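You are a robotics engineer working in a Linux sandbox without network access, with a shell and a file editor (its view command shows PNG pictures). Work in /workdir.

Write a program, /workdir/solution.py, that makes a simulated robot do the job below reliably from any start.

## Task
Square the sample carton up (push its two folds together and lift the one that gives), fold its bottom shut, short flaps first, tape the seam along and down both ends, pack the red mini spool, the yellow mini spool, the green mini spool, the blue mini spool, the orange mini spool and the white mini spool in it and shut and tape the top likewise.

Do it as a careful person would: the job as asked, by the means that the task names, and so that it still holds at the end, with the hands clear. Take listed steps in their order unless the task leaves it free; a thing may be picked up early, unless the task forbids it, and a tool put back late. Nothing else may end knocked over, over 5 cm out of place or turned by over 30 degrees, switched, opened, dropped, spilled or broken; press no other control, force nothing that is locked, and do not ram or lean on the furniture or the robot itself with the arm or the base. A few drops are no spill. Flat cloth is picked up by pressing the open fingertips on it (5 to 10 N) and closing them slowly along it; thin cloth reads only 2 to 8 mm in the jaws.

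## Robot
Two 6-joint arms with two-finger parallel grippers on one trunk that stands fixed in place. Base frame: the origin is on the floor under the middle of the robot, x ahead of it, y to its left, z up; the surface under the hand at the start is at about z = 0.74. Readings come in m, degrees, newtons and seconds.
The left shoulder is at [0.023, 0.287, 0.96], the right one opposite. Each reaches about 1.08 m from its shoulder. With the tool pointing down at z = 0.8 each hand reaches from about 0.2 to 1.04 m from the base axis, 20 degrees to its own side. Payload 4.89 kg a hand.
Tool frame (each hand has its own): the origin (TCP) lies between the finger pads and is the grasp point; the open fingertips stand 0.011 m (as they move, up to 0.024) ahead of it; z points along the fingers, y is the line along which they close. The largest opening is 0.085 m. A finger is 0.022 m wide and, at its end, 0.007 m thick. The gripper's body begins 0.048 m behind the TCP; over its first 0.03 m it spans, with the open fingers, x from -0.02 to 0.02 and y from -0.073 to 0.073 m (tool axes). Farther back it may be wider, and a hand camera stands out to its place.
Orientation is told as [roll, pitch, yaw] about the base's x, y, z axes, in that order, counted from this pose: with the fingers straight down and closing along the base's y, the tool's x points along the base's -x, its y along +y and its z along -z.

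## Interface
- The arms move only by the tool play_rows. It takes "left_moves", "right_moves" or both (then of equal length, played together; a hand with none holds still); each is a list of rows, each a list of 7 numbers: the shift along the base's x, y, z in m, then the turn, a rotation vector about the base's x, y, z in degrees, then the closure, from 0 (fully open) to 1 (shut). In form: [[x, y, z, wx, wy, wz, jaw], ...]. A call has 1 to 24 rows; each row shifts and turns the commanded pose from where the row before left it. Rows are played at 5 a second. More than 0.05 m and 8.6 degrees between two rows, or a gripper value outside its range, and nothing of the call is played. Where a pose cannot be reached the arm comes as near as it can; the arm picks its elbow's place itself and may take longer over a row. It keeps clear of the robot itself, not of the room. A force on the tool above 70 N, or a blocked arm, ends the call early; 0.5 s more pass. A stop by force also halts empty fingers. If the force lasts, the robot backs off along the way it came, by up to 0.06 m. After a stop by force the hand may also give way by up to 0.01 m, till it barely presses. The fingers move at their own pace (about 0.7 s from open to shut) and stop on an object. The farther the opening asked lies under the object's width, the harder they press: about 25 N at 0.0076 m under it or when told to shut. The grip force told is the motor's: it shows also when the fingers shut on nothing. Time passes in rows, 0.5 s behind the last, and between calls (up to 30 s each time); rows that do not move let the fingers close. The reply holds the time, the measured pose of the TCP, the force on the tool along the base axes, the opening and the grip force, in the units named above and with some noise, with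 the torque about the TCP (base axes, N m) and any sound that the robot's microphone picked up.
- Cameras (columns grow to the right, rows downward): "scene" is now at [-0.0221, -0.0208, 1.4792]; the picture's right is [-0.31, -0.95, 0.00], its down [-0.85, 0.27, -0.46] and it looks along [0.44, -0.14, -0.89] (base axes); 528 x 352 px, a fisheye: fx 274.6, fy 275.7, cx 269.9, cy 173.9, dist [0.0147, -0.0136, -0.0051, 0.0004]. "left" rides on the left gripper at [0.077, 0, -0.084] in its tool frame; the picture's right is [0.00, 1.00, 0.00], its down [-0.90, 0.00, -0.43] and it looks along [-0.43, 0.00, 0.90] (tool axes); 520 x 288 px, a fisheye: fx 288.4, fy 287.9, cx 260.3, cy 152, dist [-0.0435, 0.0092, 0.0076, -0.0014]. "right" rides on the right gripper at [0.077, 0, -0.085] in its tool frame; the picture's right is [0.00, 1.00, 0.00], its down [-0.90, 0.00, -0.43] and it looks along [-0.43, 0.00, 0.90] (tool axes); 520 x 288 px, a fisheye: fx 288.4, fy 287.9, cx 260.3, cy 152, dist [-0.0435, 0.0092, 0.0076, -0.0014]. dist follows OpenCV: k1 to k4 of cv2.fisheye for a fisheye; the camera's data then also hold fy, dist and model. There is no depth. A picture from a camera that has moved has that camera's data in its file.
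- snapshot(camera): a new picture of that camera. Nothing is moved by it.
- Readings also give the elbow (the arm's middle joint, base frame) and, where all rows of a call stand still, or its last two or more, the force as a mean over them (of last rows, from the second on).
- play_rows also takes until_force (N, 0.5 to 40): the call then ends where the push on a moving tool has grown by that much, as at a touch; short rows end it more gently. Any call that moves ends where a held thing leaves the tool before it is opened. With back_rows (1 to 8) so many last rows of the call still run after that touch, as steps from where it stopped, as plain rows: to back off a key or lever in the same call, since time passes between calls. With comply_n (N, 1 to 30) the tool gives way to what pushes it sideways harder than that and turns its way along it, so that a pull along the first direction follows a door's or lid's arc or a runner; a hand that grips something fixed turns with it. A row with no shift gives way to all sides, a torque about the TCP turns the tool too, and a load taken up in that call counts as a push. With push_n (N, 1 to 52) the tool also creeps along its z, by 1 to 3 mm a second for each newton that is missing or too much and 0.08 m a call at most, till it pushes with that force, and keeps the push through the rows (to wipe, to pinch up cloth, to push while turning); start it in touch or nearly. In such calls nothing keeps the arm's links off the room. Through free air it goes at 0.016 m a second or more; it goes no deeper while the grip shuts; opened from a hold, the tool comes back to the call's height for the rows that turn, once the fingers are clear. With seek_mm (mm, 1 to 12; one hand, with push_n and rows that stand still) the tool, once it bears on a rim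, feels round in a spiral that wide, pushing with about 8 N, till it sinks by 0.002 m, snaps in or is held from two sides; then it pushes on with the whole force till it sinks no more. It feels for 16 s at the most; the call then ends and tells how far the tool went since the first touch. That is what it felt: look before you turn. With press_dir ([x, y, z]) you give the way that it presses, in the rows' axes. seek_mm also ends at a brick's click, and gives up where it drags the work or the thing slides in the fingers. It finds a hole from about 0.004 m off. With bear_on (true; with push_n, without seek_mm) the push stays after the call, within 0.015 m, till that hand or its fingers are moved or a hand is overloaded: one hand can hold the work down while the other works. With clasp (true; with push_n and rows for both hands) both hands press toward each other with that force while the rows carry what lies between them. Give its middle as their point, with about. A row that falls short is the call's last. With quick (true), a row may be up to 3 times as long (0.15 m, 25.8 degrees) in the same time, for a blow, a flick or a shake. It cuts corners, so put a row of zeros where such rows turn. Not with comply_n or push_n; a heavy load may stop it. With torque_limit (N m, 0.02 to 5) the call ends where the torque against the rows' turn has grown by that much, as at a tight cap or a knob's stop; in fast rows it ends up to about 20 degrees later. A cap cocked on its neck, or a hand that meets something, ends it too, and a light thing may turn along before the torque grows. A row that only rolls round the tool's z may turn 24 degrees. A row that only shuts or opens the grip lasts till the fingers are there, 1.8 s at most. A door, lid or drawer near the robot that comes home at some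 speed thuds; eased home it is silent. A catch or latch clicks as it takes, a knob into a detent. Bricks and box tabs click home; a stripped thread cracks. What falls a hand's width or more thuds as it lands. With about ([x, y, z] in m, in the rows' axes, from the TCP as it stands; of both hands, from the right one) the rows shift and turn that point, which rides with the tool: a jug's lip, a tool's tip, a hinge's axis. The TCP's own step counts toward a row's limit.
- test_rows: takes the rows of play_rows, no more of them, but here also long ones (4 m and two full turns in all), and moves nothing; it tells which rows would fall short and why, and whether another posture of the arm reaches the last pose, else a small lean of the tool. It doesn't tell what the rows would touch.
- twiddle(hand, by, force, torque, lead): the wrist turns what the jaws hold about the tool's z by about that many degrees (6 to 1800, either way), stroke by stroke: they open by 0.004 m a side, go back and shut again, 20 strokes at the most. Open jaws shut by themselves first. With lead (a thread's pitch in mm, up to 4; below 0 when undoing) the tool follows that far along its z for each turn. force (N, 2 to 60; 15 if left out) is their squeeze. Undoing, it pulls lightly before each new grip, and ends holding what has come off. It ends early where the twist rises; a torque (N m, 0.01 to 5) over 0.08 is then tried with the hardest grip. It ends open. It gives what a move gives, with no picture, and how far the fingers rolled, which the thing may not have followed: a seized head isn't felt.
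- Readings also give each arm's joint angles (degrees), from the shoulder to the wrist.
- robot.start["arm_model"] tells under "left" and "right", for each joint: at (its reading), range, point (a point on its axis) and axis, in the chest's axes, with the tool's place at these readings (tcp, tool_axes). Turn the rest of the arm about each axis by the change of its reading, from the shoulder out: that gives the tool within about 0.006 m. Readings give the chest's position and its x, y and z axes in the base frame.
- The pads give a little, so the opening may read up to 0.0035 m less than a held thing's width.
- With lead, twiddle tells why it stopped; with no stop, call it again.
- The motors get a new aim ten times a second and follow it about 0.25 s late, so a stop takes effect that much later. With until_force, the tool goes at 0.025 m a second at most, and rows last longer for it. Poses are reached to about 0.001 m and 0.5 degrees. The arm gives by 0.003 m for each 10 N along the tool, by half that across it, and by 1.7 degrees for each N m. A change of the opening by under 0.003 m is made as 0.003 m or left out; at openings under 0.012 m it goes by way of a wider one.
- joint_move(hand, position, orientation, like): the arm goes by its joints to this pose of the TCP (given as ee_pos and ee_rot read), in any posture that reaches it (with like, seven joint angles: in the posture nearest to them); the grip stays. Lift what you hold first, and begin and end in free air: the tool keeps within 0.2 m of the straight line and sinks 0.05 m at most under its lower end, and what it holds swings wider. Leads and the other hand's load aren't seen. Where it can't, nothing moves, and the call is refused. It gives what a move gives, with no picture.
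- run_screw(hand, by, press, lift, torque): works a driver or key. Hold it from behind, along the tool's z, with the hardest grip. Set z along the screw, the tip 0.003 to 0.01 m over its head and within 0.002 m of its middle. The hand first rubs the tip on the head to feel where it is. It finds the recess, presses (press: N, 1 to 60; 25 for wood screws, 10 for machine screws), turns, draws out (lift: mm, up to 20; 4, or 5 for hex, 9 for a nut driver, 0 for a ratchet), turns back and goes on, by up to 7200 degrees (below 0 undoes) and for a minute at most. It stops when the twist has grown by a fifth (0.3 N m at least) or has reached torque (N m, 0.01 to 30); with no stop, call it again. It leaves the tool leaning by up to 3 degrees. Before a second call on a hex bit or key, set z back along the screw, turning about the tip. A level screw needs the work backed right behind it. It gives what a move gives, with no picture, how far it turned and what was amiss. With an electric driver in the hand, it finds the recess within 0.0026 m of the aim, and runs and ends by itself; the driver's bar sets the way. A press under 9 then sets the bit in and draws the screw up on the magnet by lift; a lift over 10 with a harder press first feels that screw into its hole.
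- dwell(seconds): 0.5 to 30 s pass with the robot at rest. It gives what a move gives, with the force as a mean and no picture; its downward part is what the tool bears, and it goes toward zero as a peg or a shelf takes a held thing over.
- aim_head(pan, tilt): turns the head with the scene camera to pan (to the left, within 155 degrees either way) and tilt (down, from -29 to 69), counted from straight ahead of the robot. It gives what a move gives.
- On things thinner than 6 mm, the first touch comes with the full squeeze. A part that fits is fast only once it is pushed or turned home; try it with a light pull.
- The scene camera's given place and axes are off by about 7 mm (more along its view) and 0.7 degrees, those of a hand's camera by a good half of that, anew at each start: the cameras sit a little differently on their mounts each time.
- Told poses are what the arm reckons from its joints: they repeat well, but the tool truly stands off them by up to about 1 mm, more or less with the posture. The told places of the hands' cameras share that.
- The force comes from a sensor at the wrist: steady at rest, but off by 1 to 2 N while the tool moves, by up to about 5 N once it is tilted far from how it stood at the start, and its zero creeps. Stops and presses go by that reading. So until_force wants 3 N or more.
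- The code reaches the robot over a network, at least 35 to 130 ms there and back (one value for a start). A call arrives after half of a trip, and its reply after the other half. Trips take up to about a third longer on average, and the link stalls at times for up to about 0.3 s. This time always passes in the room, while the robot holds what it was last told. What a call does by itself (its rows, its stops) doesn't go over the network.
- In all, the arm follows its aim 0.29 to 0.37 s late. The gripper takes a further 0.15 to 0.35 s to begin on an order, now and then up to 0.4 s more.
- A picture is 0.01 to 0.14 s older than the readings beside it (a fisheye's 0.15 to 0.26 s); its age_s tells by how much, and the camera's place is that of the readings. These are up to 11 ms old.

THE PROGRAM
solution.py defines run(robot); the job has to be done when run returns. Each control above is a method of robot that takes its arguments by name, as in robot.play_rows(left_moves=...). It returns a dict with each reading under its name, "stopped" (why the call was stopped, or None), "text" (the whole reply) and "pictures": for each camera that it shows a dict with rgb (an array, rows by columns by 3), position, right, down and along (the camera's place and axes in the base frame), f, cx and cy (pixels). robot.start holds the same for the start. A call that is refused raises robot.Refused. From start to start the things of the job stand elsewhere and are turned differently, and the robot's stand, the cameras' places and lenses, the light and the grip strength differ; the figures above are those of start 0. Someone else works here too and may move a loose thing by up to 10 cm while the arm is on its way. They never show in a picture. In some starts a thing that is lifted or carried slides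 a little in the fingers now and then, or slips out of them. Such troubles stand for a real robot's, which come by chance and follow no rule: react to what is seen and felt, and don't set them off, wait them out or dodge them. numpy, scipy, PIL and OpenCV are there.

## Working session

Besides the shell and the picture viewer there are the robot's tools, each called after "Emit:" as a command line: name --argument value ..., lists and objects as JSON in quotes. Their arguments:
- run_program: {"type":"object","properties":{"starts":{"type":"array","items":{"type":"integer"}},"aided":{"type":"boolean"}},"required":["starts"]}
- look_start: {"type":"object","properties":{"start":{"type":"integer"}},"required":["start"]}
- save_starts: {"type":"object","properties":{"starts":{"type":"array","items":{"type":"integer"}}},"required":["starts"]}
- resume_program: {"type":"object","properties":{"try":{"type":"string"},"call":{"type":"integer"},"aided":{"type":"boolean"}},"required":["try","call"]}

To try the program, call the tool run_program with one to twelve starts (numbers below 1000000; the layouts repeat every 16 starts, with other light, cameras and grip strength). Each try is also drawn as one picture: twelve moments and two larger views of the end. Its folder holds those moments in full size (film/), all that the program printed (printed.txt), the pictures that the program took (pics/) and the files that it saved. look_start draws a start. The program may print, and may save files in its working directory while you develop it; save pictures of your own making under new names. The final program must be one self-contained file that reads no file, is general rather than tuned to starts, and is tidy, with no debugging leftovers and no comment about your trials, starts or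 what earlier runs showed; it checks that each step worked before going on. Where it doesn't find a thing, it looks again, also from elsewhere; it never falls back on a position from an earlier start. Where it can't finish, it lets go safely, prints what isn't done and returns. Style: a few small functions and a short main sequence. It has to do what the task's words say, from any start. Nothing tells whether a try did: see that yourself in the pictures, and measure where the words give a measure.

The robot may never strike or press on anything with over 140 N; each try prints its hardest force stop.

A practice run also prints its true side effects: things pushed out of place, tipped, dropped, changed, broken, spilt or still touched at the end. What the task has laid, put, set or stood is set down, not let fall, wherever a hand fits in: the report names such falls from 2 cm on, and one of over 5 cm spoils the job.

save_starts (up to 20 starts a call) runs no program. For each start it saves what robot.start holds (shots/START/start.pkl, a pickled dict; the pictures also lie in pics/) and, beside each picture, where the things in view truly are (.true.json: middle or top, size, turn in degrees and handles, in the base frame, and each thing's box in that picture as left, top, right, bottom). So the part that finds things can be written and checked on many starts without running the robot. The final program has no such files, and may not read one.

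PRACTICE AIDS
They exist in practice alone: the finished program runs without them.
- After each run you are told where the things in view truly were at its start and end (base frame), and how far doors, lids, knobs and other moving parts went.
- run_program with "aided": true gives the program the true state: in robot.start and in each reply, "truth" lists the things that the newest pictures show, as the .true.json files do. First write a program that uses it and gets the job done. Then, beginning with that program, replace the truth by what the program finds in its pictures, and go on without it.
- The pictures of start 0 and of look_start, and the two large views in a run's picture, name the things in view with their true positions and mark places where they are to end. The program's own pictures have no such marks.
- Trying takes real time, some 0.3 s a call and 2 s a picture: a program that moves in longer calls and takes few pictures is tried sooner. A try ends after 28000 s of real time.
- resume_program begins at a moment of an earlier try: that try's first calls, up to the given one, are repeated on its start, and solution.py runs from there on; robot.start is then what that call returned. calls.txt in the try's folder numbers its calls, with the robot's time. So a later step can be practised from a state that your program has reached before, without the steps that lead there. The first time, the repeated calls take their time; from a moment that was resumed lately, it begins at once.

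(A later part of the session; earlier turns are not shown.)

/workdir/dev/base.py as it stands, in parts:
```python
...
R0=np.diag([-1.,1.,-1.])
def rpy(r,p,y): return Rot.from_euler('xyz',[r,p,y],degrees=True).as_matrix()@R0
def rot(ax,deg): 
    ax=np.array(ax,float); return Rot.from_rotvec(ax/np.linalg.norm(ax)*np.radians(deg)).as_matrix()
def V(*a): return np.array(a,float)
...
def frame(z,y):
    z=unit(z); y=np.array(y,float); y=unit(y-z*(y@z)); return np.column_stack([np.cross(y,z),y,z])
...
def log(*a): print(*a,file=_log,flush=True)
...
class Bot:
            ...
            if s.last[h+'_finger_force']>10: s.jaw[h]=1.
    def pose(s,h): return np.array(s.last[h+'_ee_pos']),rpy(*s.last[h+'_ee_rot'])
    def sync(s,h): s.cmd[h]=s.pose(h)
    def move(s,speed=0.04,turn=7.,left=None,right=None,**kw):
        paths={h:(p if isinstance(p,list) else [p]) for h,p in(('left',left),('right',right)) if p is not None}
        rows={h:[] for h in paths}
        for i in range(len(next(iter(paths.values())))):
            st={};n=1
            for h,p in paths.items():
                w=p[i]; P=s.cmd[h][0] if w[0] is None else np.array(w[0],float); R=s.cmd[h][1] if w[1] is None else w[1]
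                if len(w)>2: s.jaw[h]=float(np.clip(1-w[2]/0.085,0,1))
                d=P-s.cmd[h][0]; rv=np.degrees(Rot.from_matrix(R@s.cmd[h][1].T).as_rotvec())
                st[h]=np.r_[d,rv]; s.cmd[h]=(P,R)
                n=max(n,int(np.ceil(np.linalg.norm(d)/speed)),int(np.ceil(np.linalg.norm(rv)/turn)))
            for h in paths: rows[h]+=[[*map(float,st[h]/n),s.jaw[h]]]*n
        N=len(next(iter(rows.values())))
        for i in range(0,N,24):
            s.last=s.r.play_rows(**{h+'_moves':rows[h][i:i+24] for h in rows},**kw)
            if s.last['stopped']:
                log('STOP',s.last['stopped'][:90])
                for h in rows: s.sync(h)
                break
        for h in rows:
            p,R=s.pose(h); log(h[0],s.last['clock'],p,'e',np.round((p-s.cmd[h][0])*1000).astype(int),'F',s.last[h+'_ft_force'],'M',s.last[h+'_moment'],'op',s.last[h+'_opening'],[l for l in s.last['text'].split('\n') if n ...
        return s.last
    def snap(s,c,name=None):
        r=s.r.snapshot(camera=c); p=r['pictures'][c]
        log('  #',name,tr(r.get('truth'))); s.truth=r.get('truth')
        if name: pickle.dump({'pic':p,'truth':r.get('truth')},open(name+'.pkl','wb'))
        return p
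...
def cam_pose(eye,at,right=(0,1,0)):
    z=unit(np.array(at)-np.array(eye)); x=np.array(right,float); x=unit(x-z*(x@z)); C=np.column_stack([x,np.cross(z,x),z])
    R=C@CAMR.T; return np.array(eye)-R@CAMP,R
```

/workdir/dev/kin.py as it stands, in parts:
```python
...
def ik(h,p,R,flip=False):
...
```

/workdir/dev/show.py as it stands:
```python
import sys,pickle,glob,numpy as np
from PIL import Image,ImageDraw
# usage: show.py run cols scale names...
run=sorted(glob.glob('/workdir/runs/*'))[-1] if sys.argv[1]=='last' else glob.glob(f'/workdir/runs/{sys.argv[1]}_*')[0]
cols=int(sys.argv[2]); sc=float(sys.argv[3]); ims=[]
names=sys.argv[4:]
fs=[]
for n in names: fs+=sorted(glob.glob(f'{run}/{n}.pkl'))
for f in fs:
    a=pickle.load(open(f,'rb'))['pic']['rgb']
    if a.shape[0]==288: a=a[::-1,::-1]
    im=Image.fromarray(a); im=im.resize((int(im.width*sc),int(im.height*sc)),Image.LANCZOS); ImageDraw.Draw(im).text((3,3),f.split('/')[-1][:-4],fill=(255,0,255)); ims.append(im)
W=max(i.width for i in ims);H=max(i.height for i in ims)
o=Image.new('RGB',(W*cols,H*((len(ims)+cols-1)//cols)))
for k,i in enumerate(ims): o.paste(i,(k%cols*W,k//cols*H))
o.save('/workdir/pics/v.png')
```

```bash
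cd /workdir; cat $(ls -d runs/* | tail -1)/log.txt | cut -c1-150
```

```text
l 4.5 [ 0.7249 -0.0648  0.9502] e [0 0 0] F [-0.8, 0.1, 0.8] M [-0.02, -0.11, -0.01] op 0.0605 
r 4.5 [ 0.7251 -0.5297  0.9499] e [0 0 0] F [0.0, 0.0, 0.4] M [0.01, 0.0, -0.01] op 0.0605 
l 7.4 [ 0.7251 -0.0644  0.7618] e [0 1 0] F [-0.2, 0.0, 0.6] M [0.0, -0.02, 0.02] op 0.0605 
r 7.4 [ 0.7246 -0.5302  0.7617] e [0 0 0] F [0.5, -0.5, 0.3] M [0.06, 0.06, 0.01] op 0.0605 
l 9.0 [ 0.7259 -0.0832  0.7612] e [1 1 0] F [-0.2, 0.1, 0.3] M [-0.02, -0.01, 0.01] op 0.0605 
r 9.0 [ 0.7254 -0.5168  0.7615] e [ 0  0 -1] F [-0.1, -0.7, -0.2] M [0.09, -0.04, 0.0] op 0.0605 
  # a0 Kw=178 lw=2 carton[0.725, -0.215, 0.742] y-90.0 t0 pe gun[0.738, -0.638, 0.769] y5.0 t0 Kbf=0 lbf=0 Ktf=0 ltf=0 ftf=0
r 10.2 [ 0.7245 -0.5156  0.7614] e [ 0  0 -1] F [0.1, -0.9, -0.1] M [0.05, -0.01, -0.03] op 0.0605 
r 11.2 [ 0.7248 -0.5148  0.7614] e [ 0  0 -1] F [-0.1, -1.5, 0.6] M [0.02, -0.03, 0.0] op 0.0605 
r 12.2 [ 0.725  -0.5144  0.7614] e [ 0  0 -1] F [-0.2, -2.9, 0.1] M [0.01, -0.03, 0.01] op 0.0605 
r 13.2 [ 0.7243 -0.5137  0.7615] e [-1 -1 -1] F [0.2, -4.9, -0.4] M [-0.05, 0.0, -0.01] op 0.0605 
r 14.2 [ 0.7245 -0.5134  0.7615] e [ 0 -1 -1] F [0.0, -6.0, -0.6] M [-0.05, -0.04, 0.0] op 0.0605 
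r 15.2 [ 0.725  -0.5127  0.7617] e [ 0 -2  0] F [0.1, -7.0, -0.5] M [-0.07, -0.07, -0.02] op 0.0605 
r 16.2 [ 0.7245 -0.5124  0.7617] e [ 0 -2  0] F [0.1, -8.5, -0.7] M [-0.06, -0.04, 0.0] op 0.0605 
r 17.3 [ 0.7248 -0.5117  0.7617] e [ 0 -3  0] F [0.1, -10.2, -0.4] M [-0.08, -0.03, 0.01] op 0.0605 
r 18.3 [ 0.7248 -0.5114  0.7618] e [ 0 -3  0] F [-0.1, -10.7, -0.6] M [-0.14, -0.06, 0.01] op 0.0605 
r 19.3 [ 0.7251 -0.5108  0.7623] e [ 0 -4  0] F [0.0, -12.3, -0.5] M [-0.15, -0.04, 0.03] op 0.0605 
  # a1 Kw=178 lw=2 rw=2 carton[0.725, -0.21, 0.742] y-90.0 t0 pe gun[0.738, -0.638, 0.769] y5.0 t0 lbf=0 rbf=-0 ltf=0 rtf=-0
r 20.8 [ 0.7252 -0.5108  0.7679] e [ 0 -4  0] F [0.2, -11.0, -0.6] M [-0.14, 0.04, 0.01] op 0.0605 
r 22.2 [ 0.7247 -0.5103  0.7741] e [ 0 -4  0] F [0.5, -13.1, -0.9] M [-0.19, 0.04, -0.01] op 0.0605 
r 23.7 [ 0.7248 -0.5097  0.7797] e [ 0 -4  0] F [0.3, -13.0, -0.7] M [-0.21, 0.02, 0.0] op 0.0605 
r 25.7 [ 0.7248 -0.5086  0.7916] e [ 0 -5  0] F [0.2, -13.2, 0.2] M [-0.19, 0.03, 0.01] op 0.0605 
r 27.7 [ 0.7248 -0.507   0.8033] e [ 0 -7  0] F [0.4, -17.5, 0.9] M [-0.24, 0.06, 0.01] op 0.0605 
  # a2 Kw=178 lw=2 rw=2 carton[0.725, -0.208, 0.754] y-90.0 t6 pe gun[0.738, -0.638, 0.769] y5.0 t0 lbf=0 rbf=-0 ltf=0 rtf=-0 ftf=-0
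r 31.2 [ 0.7263 -0.4775  0.8859] e [  1 -20  10] F [-0.6, -54.5, 16.7] M [-0.59, 0.13, 0.29] op 0.0624 
  # a3 Kw=178 lw=2 rw=2 carton[0.727, -0.193, 0.778] y-90.0 t18 lbf=0 rbf=-0 fbf=-0 ltf=0 rtf=-0 ftf=-0
STOP stopped in row 4 (right hand): the force on the tool passed its limit at 81 N (the reading
r 32.5 [ 0.7275 -0.4662  0.9032] e [0 0 0] F [-0.4, -4.3, 1.1] M [-0.07, -0.03, -0.01] op 0.0599 ['stops so far: 1, the hardest at 81 N']
  # a4 Kw=178 lw=2 rw=2 carton[0.728, -0.186, 0.783] y-90.0 t20 lbf=0 rbf=-0 fbf=-0 ltf=0 rtf=-0 ftf=-0
r 34.7 [ 0.7268 -0.5671  0.9025] e [-1 -1 -1] F [0.2, 0.4, -0.3] M [-0.05, 0.03, 0.0] op 0.0591 ['stops so far: 1, the hardest at 81 N']
  # a6 lw=2 rw=2 carton[0.729, -0.196, 0.742] y-90.0 t0 pe gun[0.738, -0.638, 0.769] y5.0 t0 lbf=0 rbf=0 fbf=-0 ltf=0 rtf=0 ftf=-0
```

```bash
cd /workdir
cat > dev/e3.py <<'E'
def run(robot):
    b=Bot(robot)
    def touch(R,op,name):
        b.move(left=((0.69,-0.02,0.80),R,op)); b.move(left=((0.69,-0.02,0.772),R,op),speed=.008)
        b.move(left=((0.69,-0.02,0.74),R),until_force=4,speed=0.0014)
        b.move(left=(b.cmd['left'][0]-V(0,0,.001),R)); r=robot.dwell(seconds=.5)
        log('CAL',name,op,round(r['left_ee_pos'][2]-.74,4),r['left_ee_rot'],r['left_ft_force'],r['left_opening'])
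        b.move(left=((0.69,-0.02,0.80),R,op))
    b.move(left=((0.69,-0.02,0.95),R0))
    for op in(0.085,0.06,0.03,0.): touch(R0,op,'v')
    for p in(10,20,35,-10,-20,-35): touch(rpy(0,p,0),0,f'p{p}')
    for p in(-10,-20,-35,-50): touch(rot((0,1,0),p)@rpy(0,0,90),0,f'r{p}')
E
cat dev/base.py dev/kin.py dev/e3.py > solution.py
```

```text
(no output)
```

Emit:
run_program --starts '[8]' --aided true

```text
start 8: the program ran to its end; ended at 129 s after 85 calls; force stops 0; side effects: none; picture: runs/008_start8/film.png
truly, at the start (base frame, m): sample carton middle [0.725, -0.215, 0.742], turned -90.0 degrees; mini spool middle [0.602, 0.102, 0.759], turned 5.0 degrees; sample carton inside top [0.68, -0.215, 0.828], turned -90.0 degrees; mini spool middle [0.677, 0.169, 0.759], turned 82.0 degrees; mini spool middle [0.834, 0.042, 0.759], turned -109.0 degrees; mini spool middle [0.819, 0.137, 0.759], turned 52.0 degrees; mini spool middle [0.919, -0.021, 0.759], turned -143.0 degrees; mini spool middle [0.903, 0.124, 0.759], turned -7.0 degrees; sample carton left bottom flap middle [0.635, -0.18, 0.749], turned to 0.0 degrees (shut 90.0, open 0.0); sample carton front bottom flap middle [0.631, -0.215, 0.742], turned to 0.0 degrees (shut 90.0, open 0.0); sample carton left wall middle [0.725, -0.18, 0.749], turned to 2.0 degrees (shut 90.0, open 0.0); sample carton back bottom flap middle [0.631, -0.385, 0.752], turned to 0.0 degrees (shut 90.0, open 0.0); sample carton back wall middle [0.725, -0.385, 0.752], turned to 178.0 degrees (shut 90.0, open 0.0); sample carton left top flap middle [0.815, -0.18, 0.749], turned to 0.0 degrees (shut 90.0, open 0.0); sample carton front top flap middle [0.819, -0.215, 0.742], turned to 0.0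 degrees (shut 90.0, open 0.0); sample carton back top flap middle [0.819, -0.385, 0.752], turned to 0.0 degrees (shut 90.0, open 0.0)
truly, at the end (base frame, m): sample carton middle [0.725, -0.215, 0.742], turned -90.0 degrees; mini spool middle [0.602, 0.102, 0.759], turned 5.0 degrees; sample carton inside top [0.68, -0.215, 0.828], turned -90.0 degrees; mini spool middle [0.677, 0.169, 0.759], turned 82.0 degrees; mini spool middle [0.834, 0.042, 0.759], turned -109.0 degrees; mini spool middle [0.819, 0.137, 0.759], turned 52.0 degrees; mini spool middle [0.919, -0.021, 0.759], turned -143.0 degrees; mini spool middle [0.903, 0.124, 0.759], turned -7.0 degrees; sample carton left wall middle [0.725, -0.18, 0.749], turned to 2.0 degrees (shut 90.0, open 0.0); sample carton left bottom flap middle [0.635, -0.18, 0.749], turned to 0.0 degrees (shut 90.0, open 0.0); sample carton left top flap middle [0.815, -0.18, 0.749], turned to 0.0 degrees (shut 90.0, open 0.0); sample carton front bottom flap middle [0.631, -0.215, 0.742], turned to 0.0 degrees (shut 90.0, open 0.0); sample carton front top flap middle [0.819, -0.215, 0.742], turned to 0.0 degrees (shut 90.0, open 0.0); sample carton back bottom flap middle [0.631, -0.385, 0.752], turned to 0.0 degrees (shut 90.0, open 0.0); sample carton back wall middle [0.725, -0.385, 0.752], turned to 178.0 degrees (shut 90.0, open 0.0); sample carton back top flap middle [0.819, -0.385, 0.752], turned to 0.0 degrees (shut 90.0, open 0.0)
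truly, parts that move: sample carton left bottom flap turns from 90 (shut) to 0 (open) degrees: 0 at the start, 0 to 0 on the way, 0 at the end; sample carton front bottom flap turns from 90 (shut) to 0 (open) degrees: 0 at the start, 0 to 0 on the way, 0 at the end; sample carton left wall turns from 90 (shut) to 0 (open) degrees: 2 at the start, 2 to 2 on the way, 2 at the end; sample carton back bottom flap turns from 90 (shut) to 0 (open) degrees: 0 at the start, 0 to 0 on the way, 0 at the end; sample carton back wall turns from 90 (shut) to 0 (open) degrees: 178 at the start, 178 to 178 on the way, 178 at the end; sample carton left top flap turns from 90 (shut) to 0 (open) degrees: 0 at the start, 0 to 0 on the way, 0 at the end; sample carton front top flap turns from 90 (shut) to 0 (open) degrees: 0 at the start, 0 to 0 on the way, 0 at the end; sample carton back top flap turns from 90 (shut) to 0 (open) degrees: 0 at the start, 0 to 0 on the way, 0 at the end
```

```bash
cd /workdir; grep CAL $(ls -d runs/* | tail -1)/log.txt | cut -c1-150
```

```text
CAL v 0.085 0.0101 [0.0, 0.0, 0.0] [-0.8, -0.6, 3.3] 0.0851
CAL v 0.06 0.0184 [0.0, 0.0, 0.0] [-0.9, 0.1, 3.4] 0.0605
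CAL v 0.03 0.0229 [0.0, 0.0, 0.0] [-0.9, -0.2, 3.5] 0.0305
CAL v 0.0 0.0232 [0.0, 0.0, 0.0] [-0.4, 0.1, 3.6] 0.0
CAL p10 0 0.0249 [-0.1, 9.9, 0.0] [-0.9, 0.5, 4.2] 0.0
CAL p20 0 0.0259 [-0.2, 20.4, -0.1] [-1.3, 0.5, 4.9] 0.0
CAL p35 0 0.0253 [-0.5, 35.1, -0.3] [-1.1, 1.8, 6.3] 0.0
CAL p-10 0 0.0249 [0.1, -10.1, 0.0] [-0.5, -0.5, 2.5] 0.0
CAL p-20 0 0.026 [0.2, -20.1, 0.0] [-0.5, -1.4, 1.6] 0.0
CAL p-35 0 0.0256 [0.0, -35.0, 0.0] [-0.3, -1.6, 0.6] 0.0
CAL r-10 0 0.0236 [-10.1, 0.0, 90.3] [-0.2, -0.6, 2.3] 0.0
CAL r-20 0 0.0234 [-20.1, 0.0, 89.8] [0.0, -1.0, 1.7] 0.0
CAL r-35 0 0.0215 [-35.3, -0.2, 90.2] [0.3, -1.4, 0.4] 0.0
CAL r-50 0 0.0192 [-50.1, -0.3, 90.0] [-0.2, -1.6, -0.6] 0.0
```

```bash
cd /workdir
sed -i "s/,p,'e',np.round((p-s.cmd\[h\]\[0\])\*1000).astype(int),/,p,'e',np.round((p-s.cmd[h][0])*1000,1),np.round(np.degrees(Rot.from_matrix(R@s.cmd[h][1].T).as_rotvec()),1),/" dev/base.py
cat >> dev/base.py <<'E'
def tipz(op): return float(np.interp(op,[0,.03,.045,.06,.075,.085],[.0235,.023,.0213,.0187,.0143,.0105]))
def at_pt(p,R,off,*op): return (np.array(p)-R@np.array(off),R,*op)
E
cat > dev/e2.py <<'E'
def run(robot):
    b=Bot(robot)
    robot.aim_head(pan=-14,tilt=45)
    X=0.725; Y=-0.215; T=0.74
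    RL=rot((1,0,0),-6)@frame((0,0,-1),(1,0,0)); RR=rot((1,0,0),15)@frame((0,0,-1),(1,0,0))
    EL=V(-.011,0,.0187); ER=V(.011,0,.0187)
    L=lambda y,z: at_pt((X,Y+.12+y,z),RL,EL,.06); Rr=lambda y,z: at_pt((X,Y-.29+y,z),RR,ER,.06)
    b.move(left=L(.015,.9),right=Rr(-.015,.9))
    b.move(left=L(.015,.7435),right=Rr(-.015,.7495),speed=0.02)
    b.move(left=L(0,.7435),right=Rr(0,.7495),speed=0.005)
    for i in range(1,9):
        b.move(left=L(-.003*i,.7435),right=Rr(.003*i,.7495),speed=0.001)
        if i%2==0: b.snap('right',f'a{i}')
        if abs(b.last['right_ft_force'][1])>45: break
    for k in range(1,5):
        b.move(right=Rr(.003*i,.7495+.003*k),speed=0.001)
    b.snap('right','b'); b.snap('left','c')
E
cat dev/base.py dev/kin.py dev/e2.py > solution.py
```

```text
(no output)
```

Emit:
run_program --starts '[8]' --aided true

```text
start 8: the program ran to its end; ended at 27 s after 19 calls; force stops 0; side effects: sample carton right is still touched; sample carton back is still touched; sample carton left is still touched; picture: runs/009_start8/film.png
truly, at the start (base frame, m): sample carton middle [0.725, -0.215, 0.742], turned -90.0 degrees; mini spool middle [0.602, 0.102, 0.759], turned 5.0 degrees; sample carton inside top [0.68, -0.215, 0.828], turned -90.0 degrees; mini spool middle [0.677, 0.169, 0.759], turned 82.0 degrees; mini spool middle [0.834, 0.042, 0.759], turned -109.0 degrees; mini spool middle [0.819, 0.137, 0.759], turned 52.0 degrees; mini spool middle [0.919, -0.021, 0.759], turned -143.0 degrees; mini spool middle [0.903, 0.124, 0.759], turned -7.0 degrees; sample carton left bottom flap middle [0.635, -0.18, 0.749], turned to 0.0 degrees (shut 90.0, open 0.0); sample carton front bottom flap middle [0.631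, -0.215, 0.742], turned to 0.0 degrees (shut 90.0, open 0.0); sample carton left wall middle [0.725, -0.18, 0.749], turned to 2.0 degrees (shut 90.0, open 0.0); sample carton back bottom flap middle [0.631, -0.385, 0.752], turned to 0.0 degrees (shut 90.0, open 0.0); sample carton back wall middle [0.725, -0.385, 0.752], turned to 178.0 degrees (shut 90.0, open 0.0); sample carton left top flap middle [0.815, -0.18, 0.749], turned to 0.0 degrees (shut 90.0, open 0.0); sample carton front top flap middle [0.819, -0.215, 0.742], turned to 0.0 degrees (shut 90.0, open 0.0); sample carton back top flap middle [0.819, -0.385, 0.752], turned to 0.0 degrees (shut 90.0, open 0.0)
truly, at the end (base frame, m): sample carton middle [0.727, -0.215, 0.742], turned -90.0 degrees; mini spool middle [0.602, 0.102, 0.759], turned 5.0 degrees; sample carton inside top [0.682, -0.215, 0.828], turned -90.0 degrees; mini spool middle [0.834, 0.042, 0.759], turned -109.0 degrees; mini spool middle [0.819, 0.137, 0.759], turned 52.0 degrees; mini spool middle [0.919, -0.021, 0.759], turned -143.0 degrees; mini spool middle [0.903, 0.124, 0.759], turned -7.0 degrees; sample carton left wall middle [0.727, -0.179, 0.757], turned to 8.0 degrees (shut 90.0, open 0.0); red tape gun middle [0.738, -0.638, 0.769], turned 5.0 degrees; sample carton left top flap middle [0.817, -0.179, 0.757], turned to 0.0 degrees (shut 90.0, open 0.0); sample carton left bottom flap middle [0.637, -0.179, 0.757], turned to 0.0 degrees (shut 90.0, open 0.0); sample carton back wall middle [0.727, -0.383, 0.769], turned to 172.0 degrees (shut 90.0, open 0.0); sample carton right bottom flap middle [0.637, -0.419, 0.754], turned to -0.0 degrees (shut 90.0, open 0.0); sample carton front top flap middle [0.82, -0.215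, 0.742], turned to 0.0 degrees (shut 90.0, open 0.0); sample carton back bottom flap middle [0.633, -0.383, 0.769], turned to 0.0 degrees (shut 90.0, open 0.0); sample carton front bottom flap middle [0.633, -0.215, 0.742], turned to 0.0 degrees (shut 90.0, open 0.0)
truly, parts that move: sample carton left bottom flap turns from 90 (shut) to 0 (open) degrees: 0 at the start, 0 to 0 on the way, 0 at the end; sample carton front bottom flap turns from 90 (shut) to 0 (open) degrees: 0 at the start, 0 to 0 on the way, 0 at the end; sample carton left wall turns from 90 (shut) to 0 (open) degrees: 2 at the start, 2 to 8 on the way, 8 at the end; sample carton back bottom flap turns from 90 (shut) to 0 (open) degrees: 0 at the start, 0 to 0 on the way, 0 at the end; sample carton back wall turns from 90 (shut) to 0 (open) degrees: 178 at the start, 172 to 178 on the way, 172 at the end; sample carton left top flap turns from 90 (shut) to 0 (open) degrees: 0 at the start, 0 to 0 on the way, 0 at the end; sample carton front top flap turns from 90 (shut) to 0 (open) degrees: 0 at the start, 0 to 0 on the way, 0 at the end; sample carton back top flap turns from 90 (shut) to 0 (open) degrees: 0 at the start, 0 to 0 on the way, 0 at the end
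```

```bash
cd /workdir; cat $(ls -d runs/* | tail -1)/log.txt | tail -n +5| cut -c1-135
```

```text
l 9.7 [ 0.7259 -0.0815  0.7611] e [0.9 0.6 0.2] [ 0.2  0.2 -0. ] F [-0.6, -0.3, 0.1] M [0.04, -0.07, 0.0] op 0.0605 
r 9.7 [ 0.7249 -0.5196  0.7656] e [-0.1  0.9  0.9] [-0.   0.   0.1] F [0.6, -2.1, 0.4] M [0.23, 0.07, 0.03] op 0.0605 
l 11.2 [ 0.7264 -0.082   0.7613] e [1.4 3.1 0.4] [0.6 0.1 0.1] F [-1.2, 8.1, 1.1] M [0.12, -0.09, -0.01] op 0.0605 
r 11.2 [ 0.725  -0.5192  0.7659] e [ 0.  -1.7  1.2] [-0.4 -0.   0. ] F [0.6, -9.7, -0.2] M [0.08, 0.11, 0.07] op 0.0605 
l 12.9 [ 0.7272 -0.0826  0.7612] e [2.2 5.5 0.3] [0.9 0.1 0.1] F [-1.1, 14.7, 1.6] M [0.31, -0.05, -0.07] op 0.0605 
r 12.9 [ 0.725  -0.5193  0.7661] e [ 0.  -4.8  1.4] [-0.7 -0.1 -0. ] F [1.0, -16.5, 0.1] M [0.01, 0.12, 0.05] op 0.0605 
  # a2 Kw=178 lw=2 carton[0.725, -0.214, 0.742] y-90.0 t0 pe gun[0.738, -0.638, 0.769] y5.0 t0 Kbf=0 lbf=0 fbf=0 ltf=0 ftf=0
l 14.6 [ 0.7277 -0.0828  0.7613] e [2.7 8.3 0.4] [1.3 0.2 0.1] F [-1.0, 23.2, 2.6] M [0.4, -0.03, -0.1] op 0.0605 
r 14.6 [ 0.7254 -0.519   0.7667] e [ 0.4 -7.5  2. ] [-1.1 -0.1 -0. ] F [0.4, -25.3, 0.2] M [-0.15, 0.14, 0.12] op 0.0605 
l 16.2 [ 0.7278 -0.0829  0.7611] e [ 2.8 11.2  0.2] [1.6 0.2 0.1] F [-1.6, 30.4, 4.0] M [0.51, -0.02, -0.19] op 0.0608 
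r 16.2 [ 0.7253 -0.5189  0.7674] e [  0.3 -10.4   2.7] [-1.4 -0.1 -0.1] F [0.1, -30.8, 0.6] M [-0.25, 0.11, 0.14] op 0.0605 
  # a4 Kw=178 lw=2 carton[0.726, -0.214, 0.742] y-90.0 t0 pe gun[0.738, -0.638, 0.769] y5.0 t0 Kbf=0 lbf=0 fbf=0 ltf=0 ftf=0
l 17.9 [ 0.728  -0.0832  0.7611] e [ 3.  13.9  0.2] [ 1.9  0.3 -0. ] F [-1.6, 38.2, 5.1] M [0.61, -0.02, -0.27] op 0.0608 
r 17.9 [ 0.725  -0.5185  0.7681] e [  0.  -13.    3.4] [-1.9 -0.1 -0.1] F [0.1, -40.5, 0.7] M [-0.37, 0.09, 0.15] op 0.0613 
l 19.5 [ 0.7289 -0.0833  0.7612] e [ 3.9 16.8  0.3] [ 2.3  0.4 -0. ] F [-2.7, 45.2, 5.6] M [0.73, -0.01, -0.32] op 0.0613 
r 19.5 [ 0.7251 -0.5186  0.7687] e [  0.1 -16.1   4. ] [-2.2 -0.1 -0.2] F [0.0, -48.5, 1.1] M [-0.48, 0.08, 0.15] op 0.0613 
  # a6 Kw=177 lw=3 carton[0.726, -0.214, 0.742] y-90.0 t0 pe gun[0.738, -0.638, 0.769] y5.0 t0 Kbf=0 lbf=0 fbf=0 ltf=0 ftf=0
r 21.3 [ 0.7251 -0.5182  0.7722] e [  0.1 -15.7   4.5] [-2.1 -0.1 -0.1] F [0.8, -45.9, 1.7] M [-0.46, 0.18, 0.17] op 0.0616 
r 22.9 [ 0.7251 -0.5179  0.7762] e [  0.1 -15.4   5.5] [-2.1 -0.2 -0.2] F [0.2, -45.2, 2.7] M [-0.48, 0.11, 0.14] op 0.0619 
r 24.5 [ 0.725  -0.5175  0.779 ] e [  0.  -15.    5.3] [-2.  -0.2 -0.2] F [0.6, -45.6, 3.4] M [-0.42, 0.14, 0.16] op 0.0619 
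r 26.8 [ 0.7254 -0.5173  0.7834] e [  0.4 -14.8   6.7] [-1.9 -0.3 -0.2] F [0.9, -43.8, 4.3] M [-0.42, 0.22, 0.23] op 0.0616 
  # b Kw=172 lw=8 carton[0.727, -0.215, 0.742] y-90.0 t0 pe gun[0.738, -0.638, 0.769] y5.0 t0 Kbf=0 lbf=0 fbf=0 ltf=0 ftf=0
  # c Kw=172 lw=8 carton[0.727, -0.215, 0.742] y-90.0 t0 pe gun[0.738, -0.638, 0.769] y5.0 t0 Kbf=0 lbf=0 fbf=0 ltf=0 ftf=0
```

```bash
cd /workdir; head -3 runs/006_start8/calls.txt; cat > dev/e2.py <<'E'
def run(robot):
    import os
    log(os.getcwd(),os.path.exists('/workdir/dev/base.py'))
    b=Bot(robot)
    X=0.725; Y=-0.215; T=0.74
    RL=rot((1,0,0),-6)@frame((0,0,-1),(1,0,0)); RR=rot((1,0,0),15)@frame((0,0,-1),(1,0,0))
    EL=V(-.011,0,.0187); ER=V(.011,0,.0187)
    L=lambda y,z,t=0: at_pt((X,Y+.12+y,z),rot((1,0,0),-t)@RL,EL,.06); Rr=lambda y,z,t=0: at_pt((X,Y-.29+y,z),rot((1,0,0),t)@RR,ER,.06)
    b.cmd['left']=L(-.018,.7435)[:2]; b.cmd['right']=Rr(.018,.7615)[:2]
    def arc(a,sq): return Rr(.17-.17*np.cos(np.radians(a))+sq,.7435+.17*np.sin(np.radians(a)))
    for a,s in((12,.009),(16,.006),(22,.004),(30,.002),(45,.001),(60,0)):
        b.move(left=L(-s,.7435),right=arc(a,s),speed=.005)
    b.snap('scene','a1')
    b.move(left=[L(0,.7435)]*6,right=[arc(a,0) for a in range(55,29,-5)],speed=.01)
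    b.snap('scene','a2')
    b.move(left=L(0.005,.755,24),speed=.005)
    b.move(right=[arc(a,0) for a in range(30,91,5)],speed=.01)
    b.snap('scene','a3')
    b.move(right=[arc(a,0) for a in range(85,49,-5)],speed=.01)
    b.snap('scene','a4')
    b.move(right=[arc(a,0) for a in range(55,111,5)],speed=.01)
    b.snap('scene','a5')
    b.move(right=[arc(a,0) for a in range(105,49,-5)],speed=.01)
    b.snap('scene','a6')
    robot.dwell(seconds=10)
    b.snap('scene','b7')
E
cat dev/base.py dev/kin.py dev/e2.py > solution.py
```

```text
1 1.1 s aim_head
2 4.9 s play_rows
3 6.5 s play_rows
```

Emit:
resume_program --try "runs/009_start8" --call 19 --aided true

```text
start 8: the program ran to its end; ended at 78 s after 21 calls; force stops 0; side effects: none; picture: runs/010_start8/film.png
truly, at the start (base frame, m): sample carton middle [0.725, -0.215, 0.742], turned -90.0 degrees; mini spool middle [0.602, 0.102, 0.759], turned 5.0 degrees; sample carton inside top [0.68, -0.215, 0.828], turned -90.0 degrees; mini spool middle [0.677, 0.169, 0.759], turned 82.0 degrees; mini spool middle [0.834, 0.042, 0.759], turned -109.0 degrees; mini spool middle [0.819, 0.137, 0.759], turned 52.0 degrees; mini spool middle [0.919, -0.021, 0.759], turned -143.0 degrees; mini spool middle [0.903, 0.124, 0.759], turned -7.0 degrees; sample carton left bottom flap middle [0.635, -0.18, 0.749], turned to 0.0 degrees (shut 90.0, open 0.0); sample carton front bottom flap middle [0.631, -0.215, 0.742], turned to 0.0 degrees (shut 90.0, open 0.0); sample carton left wall middle [0.725, -0.18, 0.749], turned to 2.0 degrees (shut 90.0, open 0.0); sample carton back bottom flap middle [0.631, -0.385, 0.752], turned to 0.0 degrees (shut 90.0, open 0.0); sample carton back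 wall middle [0.725, -0.385, 0.752], turned to 178.0 degrees (shut 90.0, open 0.0); sample carton left top flap middle [0.815, -0.18, 0.749], turned to 0.0 degrees (shut 90.0, open 0.0); sample carton front top flap middle [0.819, -0.215, 0.742], turned to 0.0 degrees (shut 90.0, open 0.0); sample carton back top flap middle [0.819, -0.385, 0.752], turned to 0.0 degrees (shut 90.0, open 0.0)
truly, at the end (base frame, m): sample carton middle [0.725, -0.21, 0.742], turned -90.0 degrees; mini spool middle [0.602, 0.102, 0.759], turned 5.0 degrees; sample carton inside top [0.681, -0.21, 0.829], turned -90.0 degrees; mini spool middle [0.677, 0.169, 0.759], turned 82.0 degrees; mini spool middle [0.834, 0.042, 0.759], turned -109.0 degrees; mini spool middle [0.919, -0.021, 0.759], turned -143.0 degrees; sample carton left wall middle [0.725, -0.172, 0.767], turned to 14.3 degrees (shut 90.0, open 0.0); sample carton back wall middle [0.725, -0.375, 0.788], turned to 165.7 degrees (shut 90.0, open 0.0); sample carton left top flap middle [0.815, -0.172, 0.767], turned to 0.0 degrees (shut 90.0, open 0.0); sample carton left bottom flap middle [0.635, -0.172, 0.767], turned to 0.0 degrees (shut 90.0, open 0.0); sample carton back bottom flap middle [0.631, -0.375, 0.788], turned to 0.0 degrees (shut 90.0, open 0.0); sample carton right bottom flap middle [0.635, -0.413, 0.763], turned to 0.0 degrees (shut 90.0, open 0.0); sample carton back top flap middle [0.819, -0.375, 0.788], turned to 0.0 degrees (shut 90.0, open 0.0); sample carton front top flap middle [0.819, -0.21, 0.742], turned to 0.0 degrees (shut 90.0, open 0.0); sample carton front bottom flap middle [0.631, -0.21, 0.742], turned to -0.0 degrees (shut 90.0, open 0.0); red tape gun middle [0.738, -0.638, 0.769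], turned 5.0 degrees
truly, parts that move: sample carton left bottom flap turns from 90 (shut) to 0 (open) degrees: 0 at the start, 0 to 0 on the way, 0 at the end; sample carton front bottom flap turns from 90 (shut) to 0 (open) degrees: 0 at the start, 0 to 0 on the way, -0 at the end; sample carton left wall turns from 90 (shut) to 0 (open) degrees: 2 at the start, 2 to 60.7 on the way, 14.3 at the end; sample carton back bottom flap turns from 90 (shut) to 0 (open) degrees: 0 at the start, 0 to 0 on the way, 0 at the end; sample carton back wall turns from 90 (shut) to 0 (open) degrees: 178 at the start, 119.3 to 178 on the way, 165.7 at the end; sample carton left top flap turns from 90 (shut) to 0 (open) degrees: 0 at the start, 0 to 0 on the way, 0 at the end; sample carton front top flap turns from 90 (shut) to 0 (open) degrees: 0 at the start, 0 to 0 on the way, 0 at the end; sample carton back top flap turns from 90 (shut) to 0 (open) degrees: 0 at the start, 0 to 0 on the way, 0 at the end
```

```bash
cd /workdir; cat $(ls -d runs/* | tail -1)/log.txt | grep -v '^l '| cut -c1-135; python3 dev/show.py last 3 .9 'a*'
```

```text
/workdir/runs/010_start8 True
r 29.5 [ 0.7255 -0.5151  0.7989] e [ 0.5 -7.3  4.8] [-1.  -0.2 -0.2] F [0.3, -24.8, 3.6] M [-0.13, 0.11, 0.13] op 0.0608 
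r 30.9 [ 0.7255 -0.5123  0.8092] e [ 0.5 -4.4  3.6] [-0.7 -0.2 -0.2] F [0.9, -17.9, 2.8] M [-0.06, 0.07, 0.09] op 0.0605 
r 32.5 [ 0.7252 -0.5064  0.8255] e [ 0.2 -2.3  3.1] [-0.4 -0.1 -0.1] F [1.0, -12.1, 2.4] M [0.03, 0.08, 0.09] op 0.0605 
r 34.3 [ 0.7248 -0.4962  0.8459] e [-0.2 -0.5  2.2] [-0.3 -0.1 -0.1] F [1.5, -8.4, 1.6] M [0.13, 0.12, 0.06] op 0.0605 
r 36.9 [ 0.725  -0.4697  0.8808] e [ 0.  -0.   1.9] [-0.2 -0.1 -0.1] F [0.8, -5.9, 2.0] M [0.16, 0.06, 0.05] op 0.0605 
r 39.5 [ 0.7249 -0.4345  0.9077] e [-0.1  1.   1.8] [-0.1 -0.2 -0.1] F [0.5, -4.5, 1.6] M [0.22, 0.01, 0.06] op 0.0599 
  # a1 Kw=119 lw=61 rw=61 carton[0.726, -0.216, 0.742] y-90.0 t0 Kbf=0 lbf=0 rbf=-0 ltf=0 ftf=0
r 43.0 [ 0.7241 -0.4966  0.8456] e [-0.9  1.1  1.9] [-0.1 -0.1 -0.1] F [0.7, -5.0, 1.8] M [0.13, 0.04, 0.06] op 0.0599 
  # a2 Kw=150 lw=30 carton[0.726, -0.215, 0.742] y-90.0 t0 pe gun[0.738, -0.638, 0.769] y5.0 t0 Kbf=0 lbf=0 rbf=-0 ltf=0 ftf=0
STOP stopped in row 4 (right hand): the held thing left the tool; the commanded pose is now the
r 51.4 [ 0.7243 -0.3479  0.9295] e [-0.7  2.6  0.8] [-0.  -0.1 -0.1] F [0.7, -1.1, 0.6] M [0.13, 0.08, 0.05] op 0.0591 
  # a3 Kw=166 lw=14 carton[0.725, -0.21, 0.742] y-90.0 t0 Kbf=0 lbf=0 fbf=-0 Ktf=0 ltf=0 ftf=0
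r 55.5 [ 0.7243 -0.4577  0.89  ] e [-0.7  2.   1.1] [ 0.1 -0.1 -0.1] F [0.8, -0.9, 0.2] M [0.13, 0.13, 0.06] op 0.0591 
  # a4 Kw=166 lw=14 carton[0.725, -0.21, 0.742] y-90.0 t0 Kbf=0 lbf=0 rbf=0 Ktf=0 ltf=0 ftf=0
r 61.2 [ 0.7248 -0.2896  0.9195] e [-0.2  2.7  1. ] [ 0.1 -0.  -0.1] F [0.9, -1.8, 0.5] M [0.24, 0.11, 0.06] op 0.0591 
  # a5 Kw=166 lw=14 carton[0.725, -0.21, 0.742] y-90.0 t0 Kbf=0 lbf=0 fbf=-0 Ktf=0 ltf=0 ftf=0
r 67.0 [ 0.725  -0.4573  0.8905] e [0.  2.4 1.6] [ 0.1 -0.1 -0.1] F [1.0, -1.1, 0.0] M [0.17, 0.15, 0.07] op 0.0591 
  # a6 Kw=166 lw=14 carton[0.725, -0.21, 0.742] y-90.0 t0 Kbf=0 lbf=0 rbf=0 Ktf=0 ltf=0 ftf=0
  # b7 Kw=166 lw=14 carton[0.725, -0.21, 0.742] y-90.0 t0 Kbf=0 lbf=0 rbf=0 Ktf=0 ltf=0 ftf=0
```

View /workdir/pics/v.png

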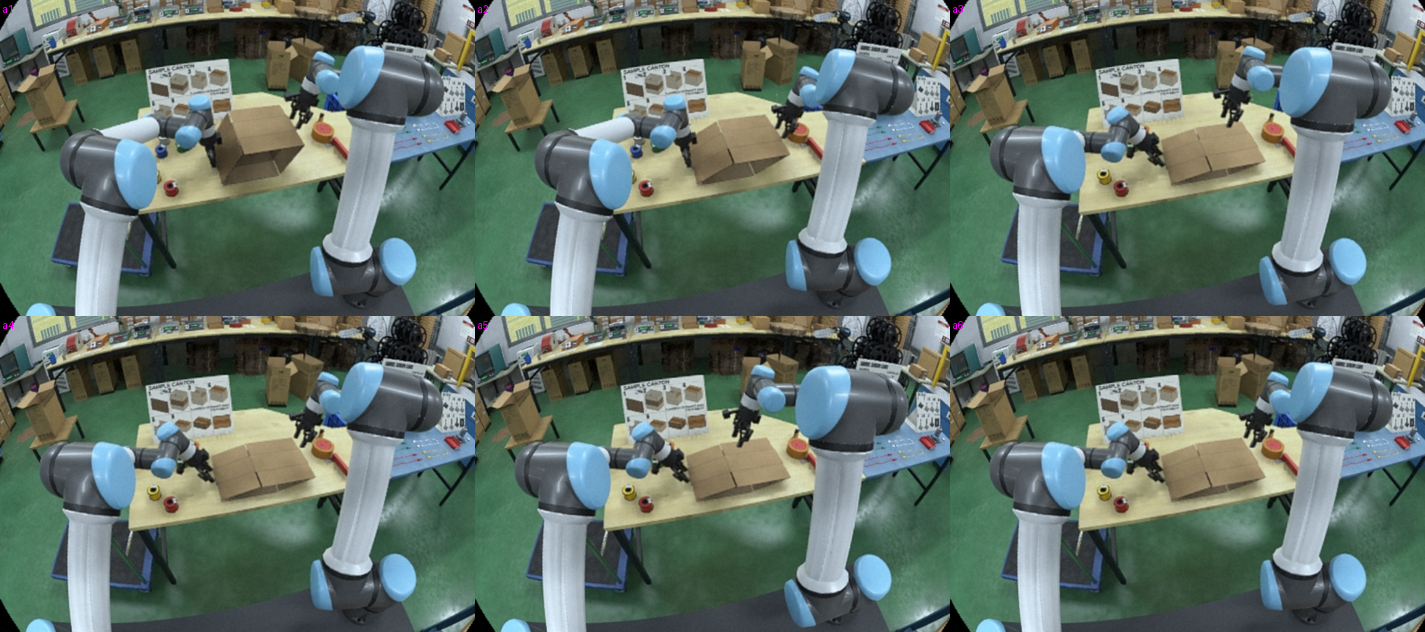

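```bash
cd /workdir
cat >> dev/base.py <<'E'
def project(pic,P):
    d=np.asarray(P,float)-pic['position']; x,y,z=d@pic['right'],d@pic['down'],d@pic['along']
    r=np.hypot(x,y)+1e-12; t=np.arctan2(r,z); k=pic['dist']; td=t*(1+k[0]*t**2+k[1]*t**4+k[2]*t**6+k[3]*t**8)
    return np.stack([pic['cx']+pic['f']*td*x/r,pic['cy']+pic['fy']*td*y/r],-1)
def ortho(pic,o,u,v,nu,nv):
    g=np.array(o)+np.arange(nu)[None,:,None]*np.array(u)+np.arange(nv)[:,None,None]*np.array(v)
    m=project(pic,g).astype(np.float32); return cv2.remap(pic['rgb'],m[...,0],m[...,1],cv2.INTER_CUBIC)
E
python3 - <<'E'
s=open('/workdir/dev/base.py').read()
s=s.replace("    def pose(s,h):","""        s.hist={}
        if s.last['clock']>0:
            import glob
            for f in sorted(glob.glob('/workdir/runs/*/state.pkl'))[::-1]:
                d=pickle.load(open(f,'rb')); k=min(d,key=lambda k:abs(k-s.last['clock']))
                if abs(k-s.last['clock'])<.11 and np.linalg.norm(d[k][0]['right'][0]-s.cmd['right'][0])<.03: s.cmd,s.jaw=d[k]; log('state from',f); break
    def keep(s,r): s.hist[r['clock']]=(dict(s.cmd),dict(s.jaw)); pickle.dump(s.hist,open('state.pkl','wb'))
    def pose(s,h):""",1)
s=s.replace("        return s.last\n","        s.keep(s.last); return s.last\n").replace("p=r['pictures'][c]\n","p=r['pictures'][c]; s.keep(r)\n")
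s=s.replace("'truth':r.get('truth')}","'truth':r.get('truth'),'r':{k:v for k,v in r.items() if k!='pictures'}}")
open('/workdir/dev/base.py','w').write(s)
E
cd /tmp; python3 - <<'E'
exec(open('/workdir/dev/base.py').read())
from PIL import Image
out=[]
G=rot((0,0,1),5); c=V(.597,-.613,0)
for n,z in(('r0',.794),('r2',.794)):
    d=pickle.load(open(f'/workdir/runs/004_start4/{n}.pkl','rb'))
    s=.0003; x0,y0=-.08,.10
    im=ortho(d['pic'],c+G@V(x0,y0,z),G@V(s,0,0),G@V(0,-s,0),1200,560).copy()
    for x in np.arange(-.06,.28,.02):
        cv2.putText(im,f'{x*1000:.0f}',(int((x-x0)/s)-10,12),0,.4,(0,0,255))
        for y in np.arange(-.06,.1,.02): cv2.circle(im,(round((x-x0)/s),round((y0-y)/s)),2,(0,0,255),-1)
    for y in np.arange(-.06,.1,.02): cv2.putText(im,f'{y*1000:.0f}',(2,int((y0-y)/s)+4),0,.4,(0,0,255))
    out.append(im)
Image.fromarray(np.vstack(out)).save('/workdir/pics/v.png')
E
```

```text
(no output)
```

View /workdir/pics/v.png

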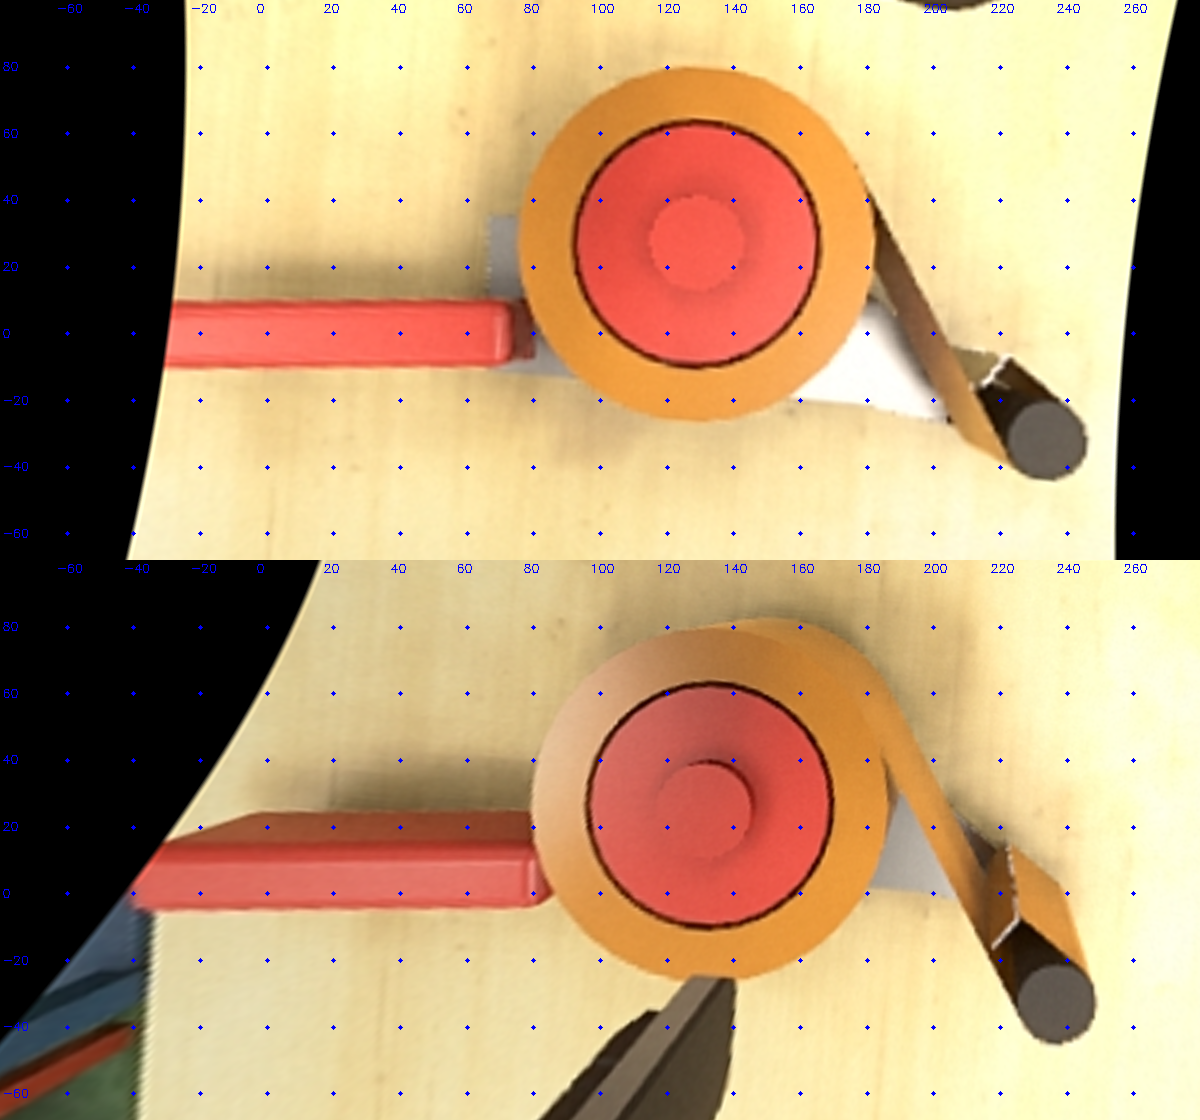

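```bash
cd /workdir
cat >> dev/base.py <<'E'
def thing(t,n): return next((x for x in t or [] if x['name']==n),None)
ROLLER=V(.235,-.032,0)
def gunR(az,phi):
    zg=-rot((0,0,1),az)@V(1,0,0); tr_=rot((0,0,1),az)@V(0,1,0); ph=np.radians(phi)
    xg=-(tr_*np.cos(ph)+V(0,0,1)*np.sin(ph)); return np.column_stack([xg,np.cross(zg,xg),zg])
E
cat > dev/e4.py <<'E'
BETA=np.radians(30); GP=V(.052,0,0); GR=frame((np.sin(BETA),0,-np.cos(BETA)),(0,-1,0))
def G(p,az,phi): Rg=gunR(az,phi); return (np.array(p)+Rg@(GP-ROLLER),Rg@GR)
def run(robot):
    b=Bot(robot)
    robot.aim_head(pan=-14,tilt=45)
    Rg=rot((0,0,1),5); h=V(.738,-.638,.769)+Rg@V(-.0935,-.0175,0)
    p=h+Rg@GP; R=Rg@GR; log(ik('right',p,R))
    b.move(right=[(p+V(-.05,0,.2),rpy(0,0,-90)),(p+V(-.05,0,.15),R,.06)])
    b.move(right=[(p-R[:,2]*.06,R),(p,R)],speed=.02)
    b.move(right=(p,R,0)); b.snap('scene','a0')
    b.move(right=(p+V(0,0,.2),R),speed=.02); b.snap('scene','a1')
    X=.725
    b.move(right=G((X,-.45,.85),0,60),left=cam_pose((X+.13,-.17,.87),(X,-.38,.78),(1,-.6,0)))
    log(b.last['right_joint angles'],b.last['left_joint angles'])
    b.move(right=G((X,-.45,.785),0,60)); b.snap('left','a2')
    b.move(right=G((X,-.45,.75),0,60),until_force=3,speed=.0015); b.snap('left','a3')
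    for i in range(3): b.move(right=(b.cmd['right'][0]+V(0,.03,0),None),speed=.005)
    b.snap('left','a4')
    b.move(right=(b.cmd['right'][0]+V(0,0,.03),None),speed=.005)
    b.snap('left','a5')
E
cat dev/base.py dev/kin.py dev/e4.py > solution.py
```

```text
(no output)
```

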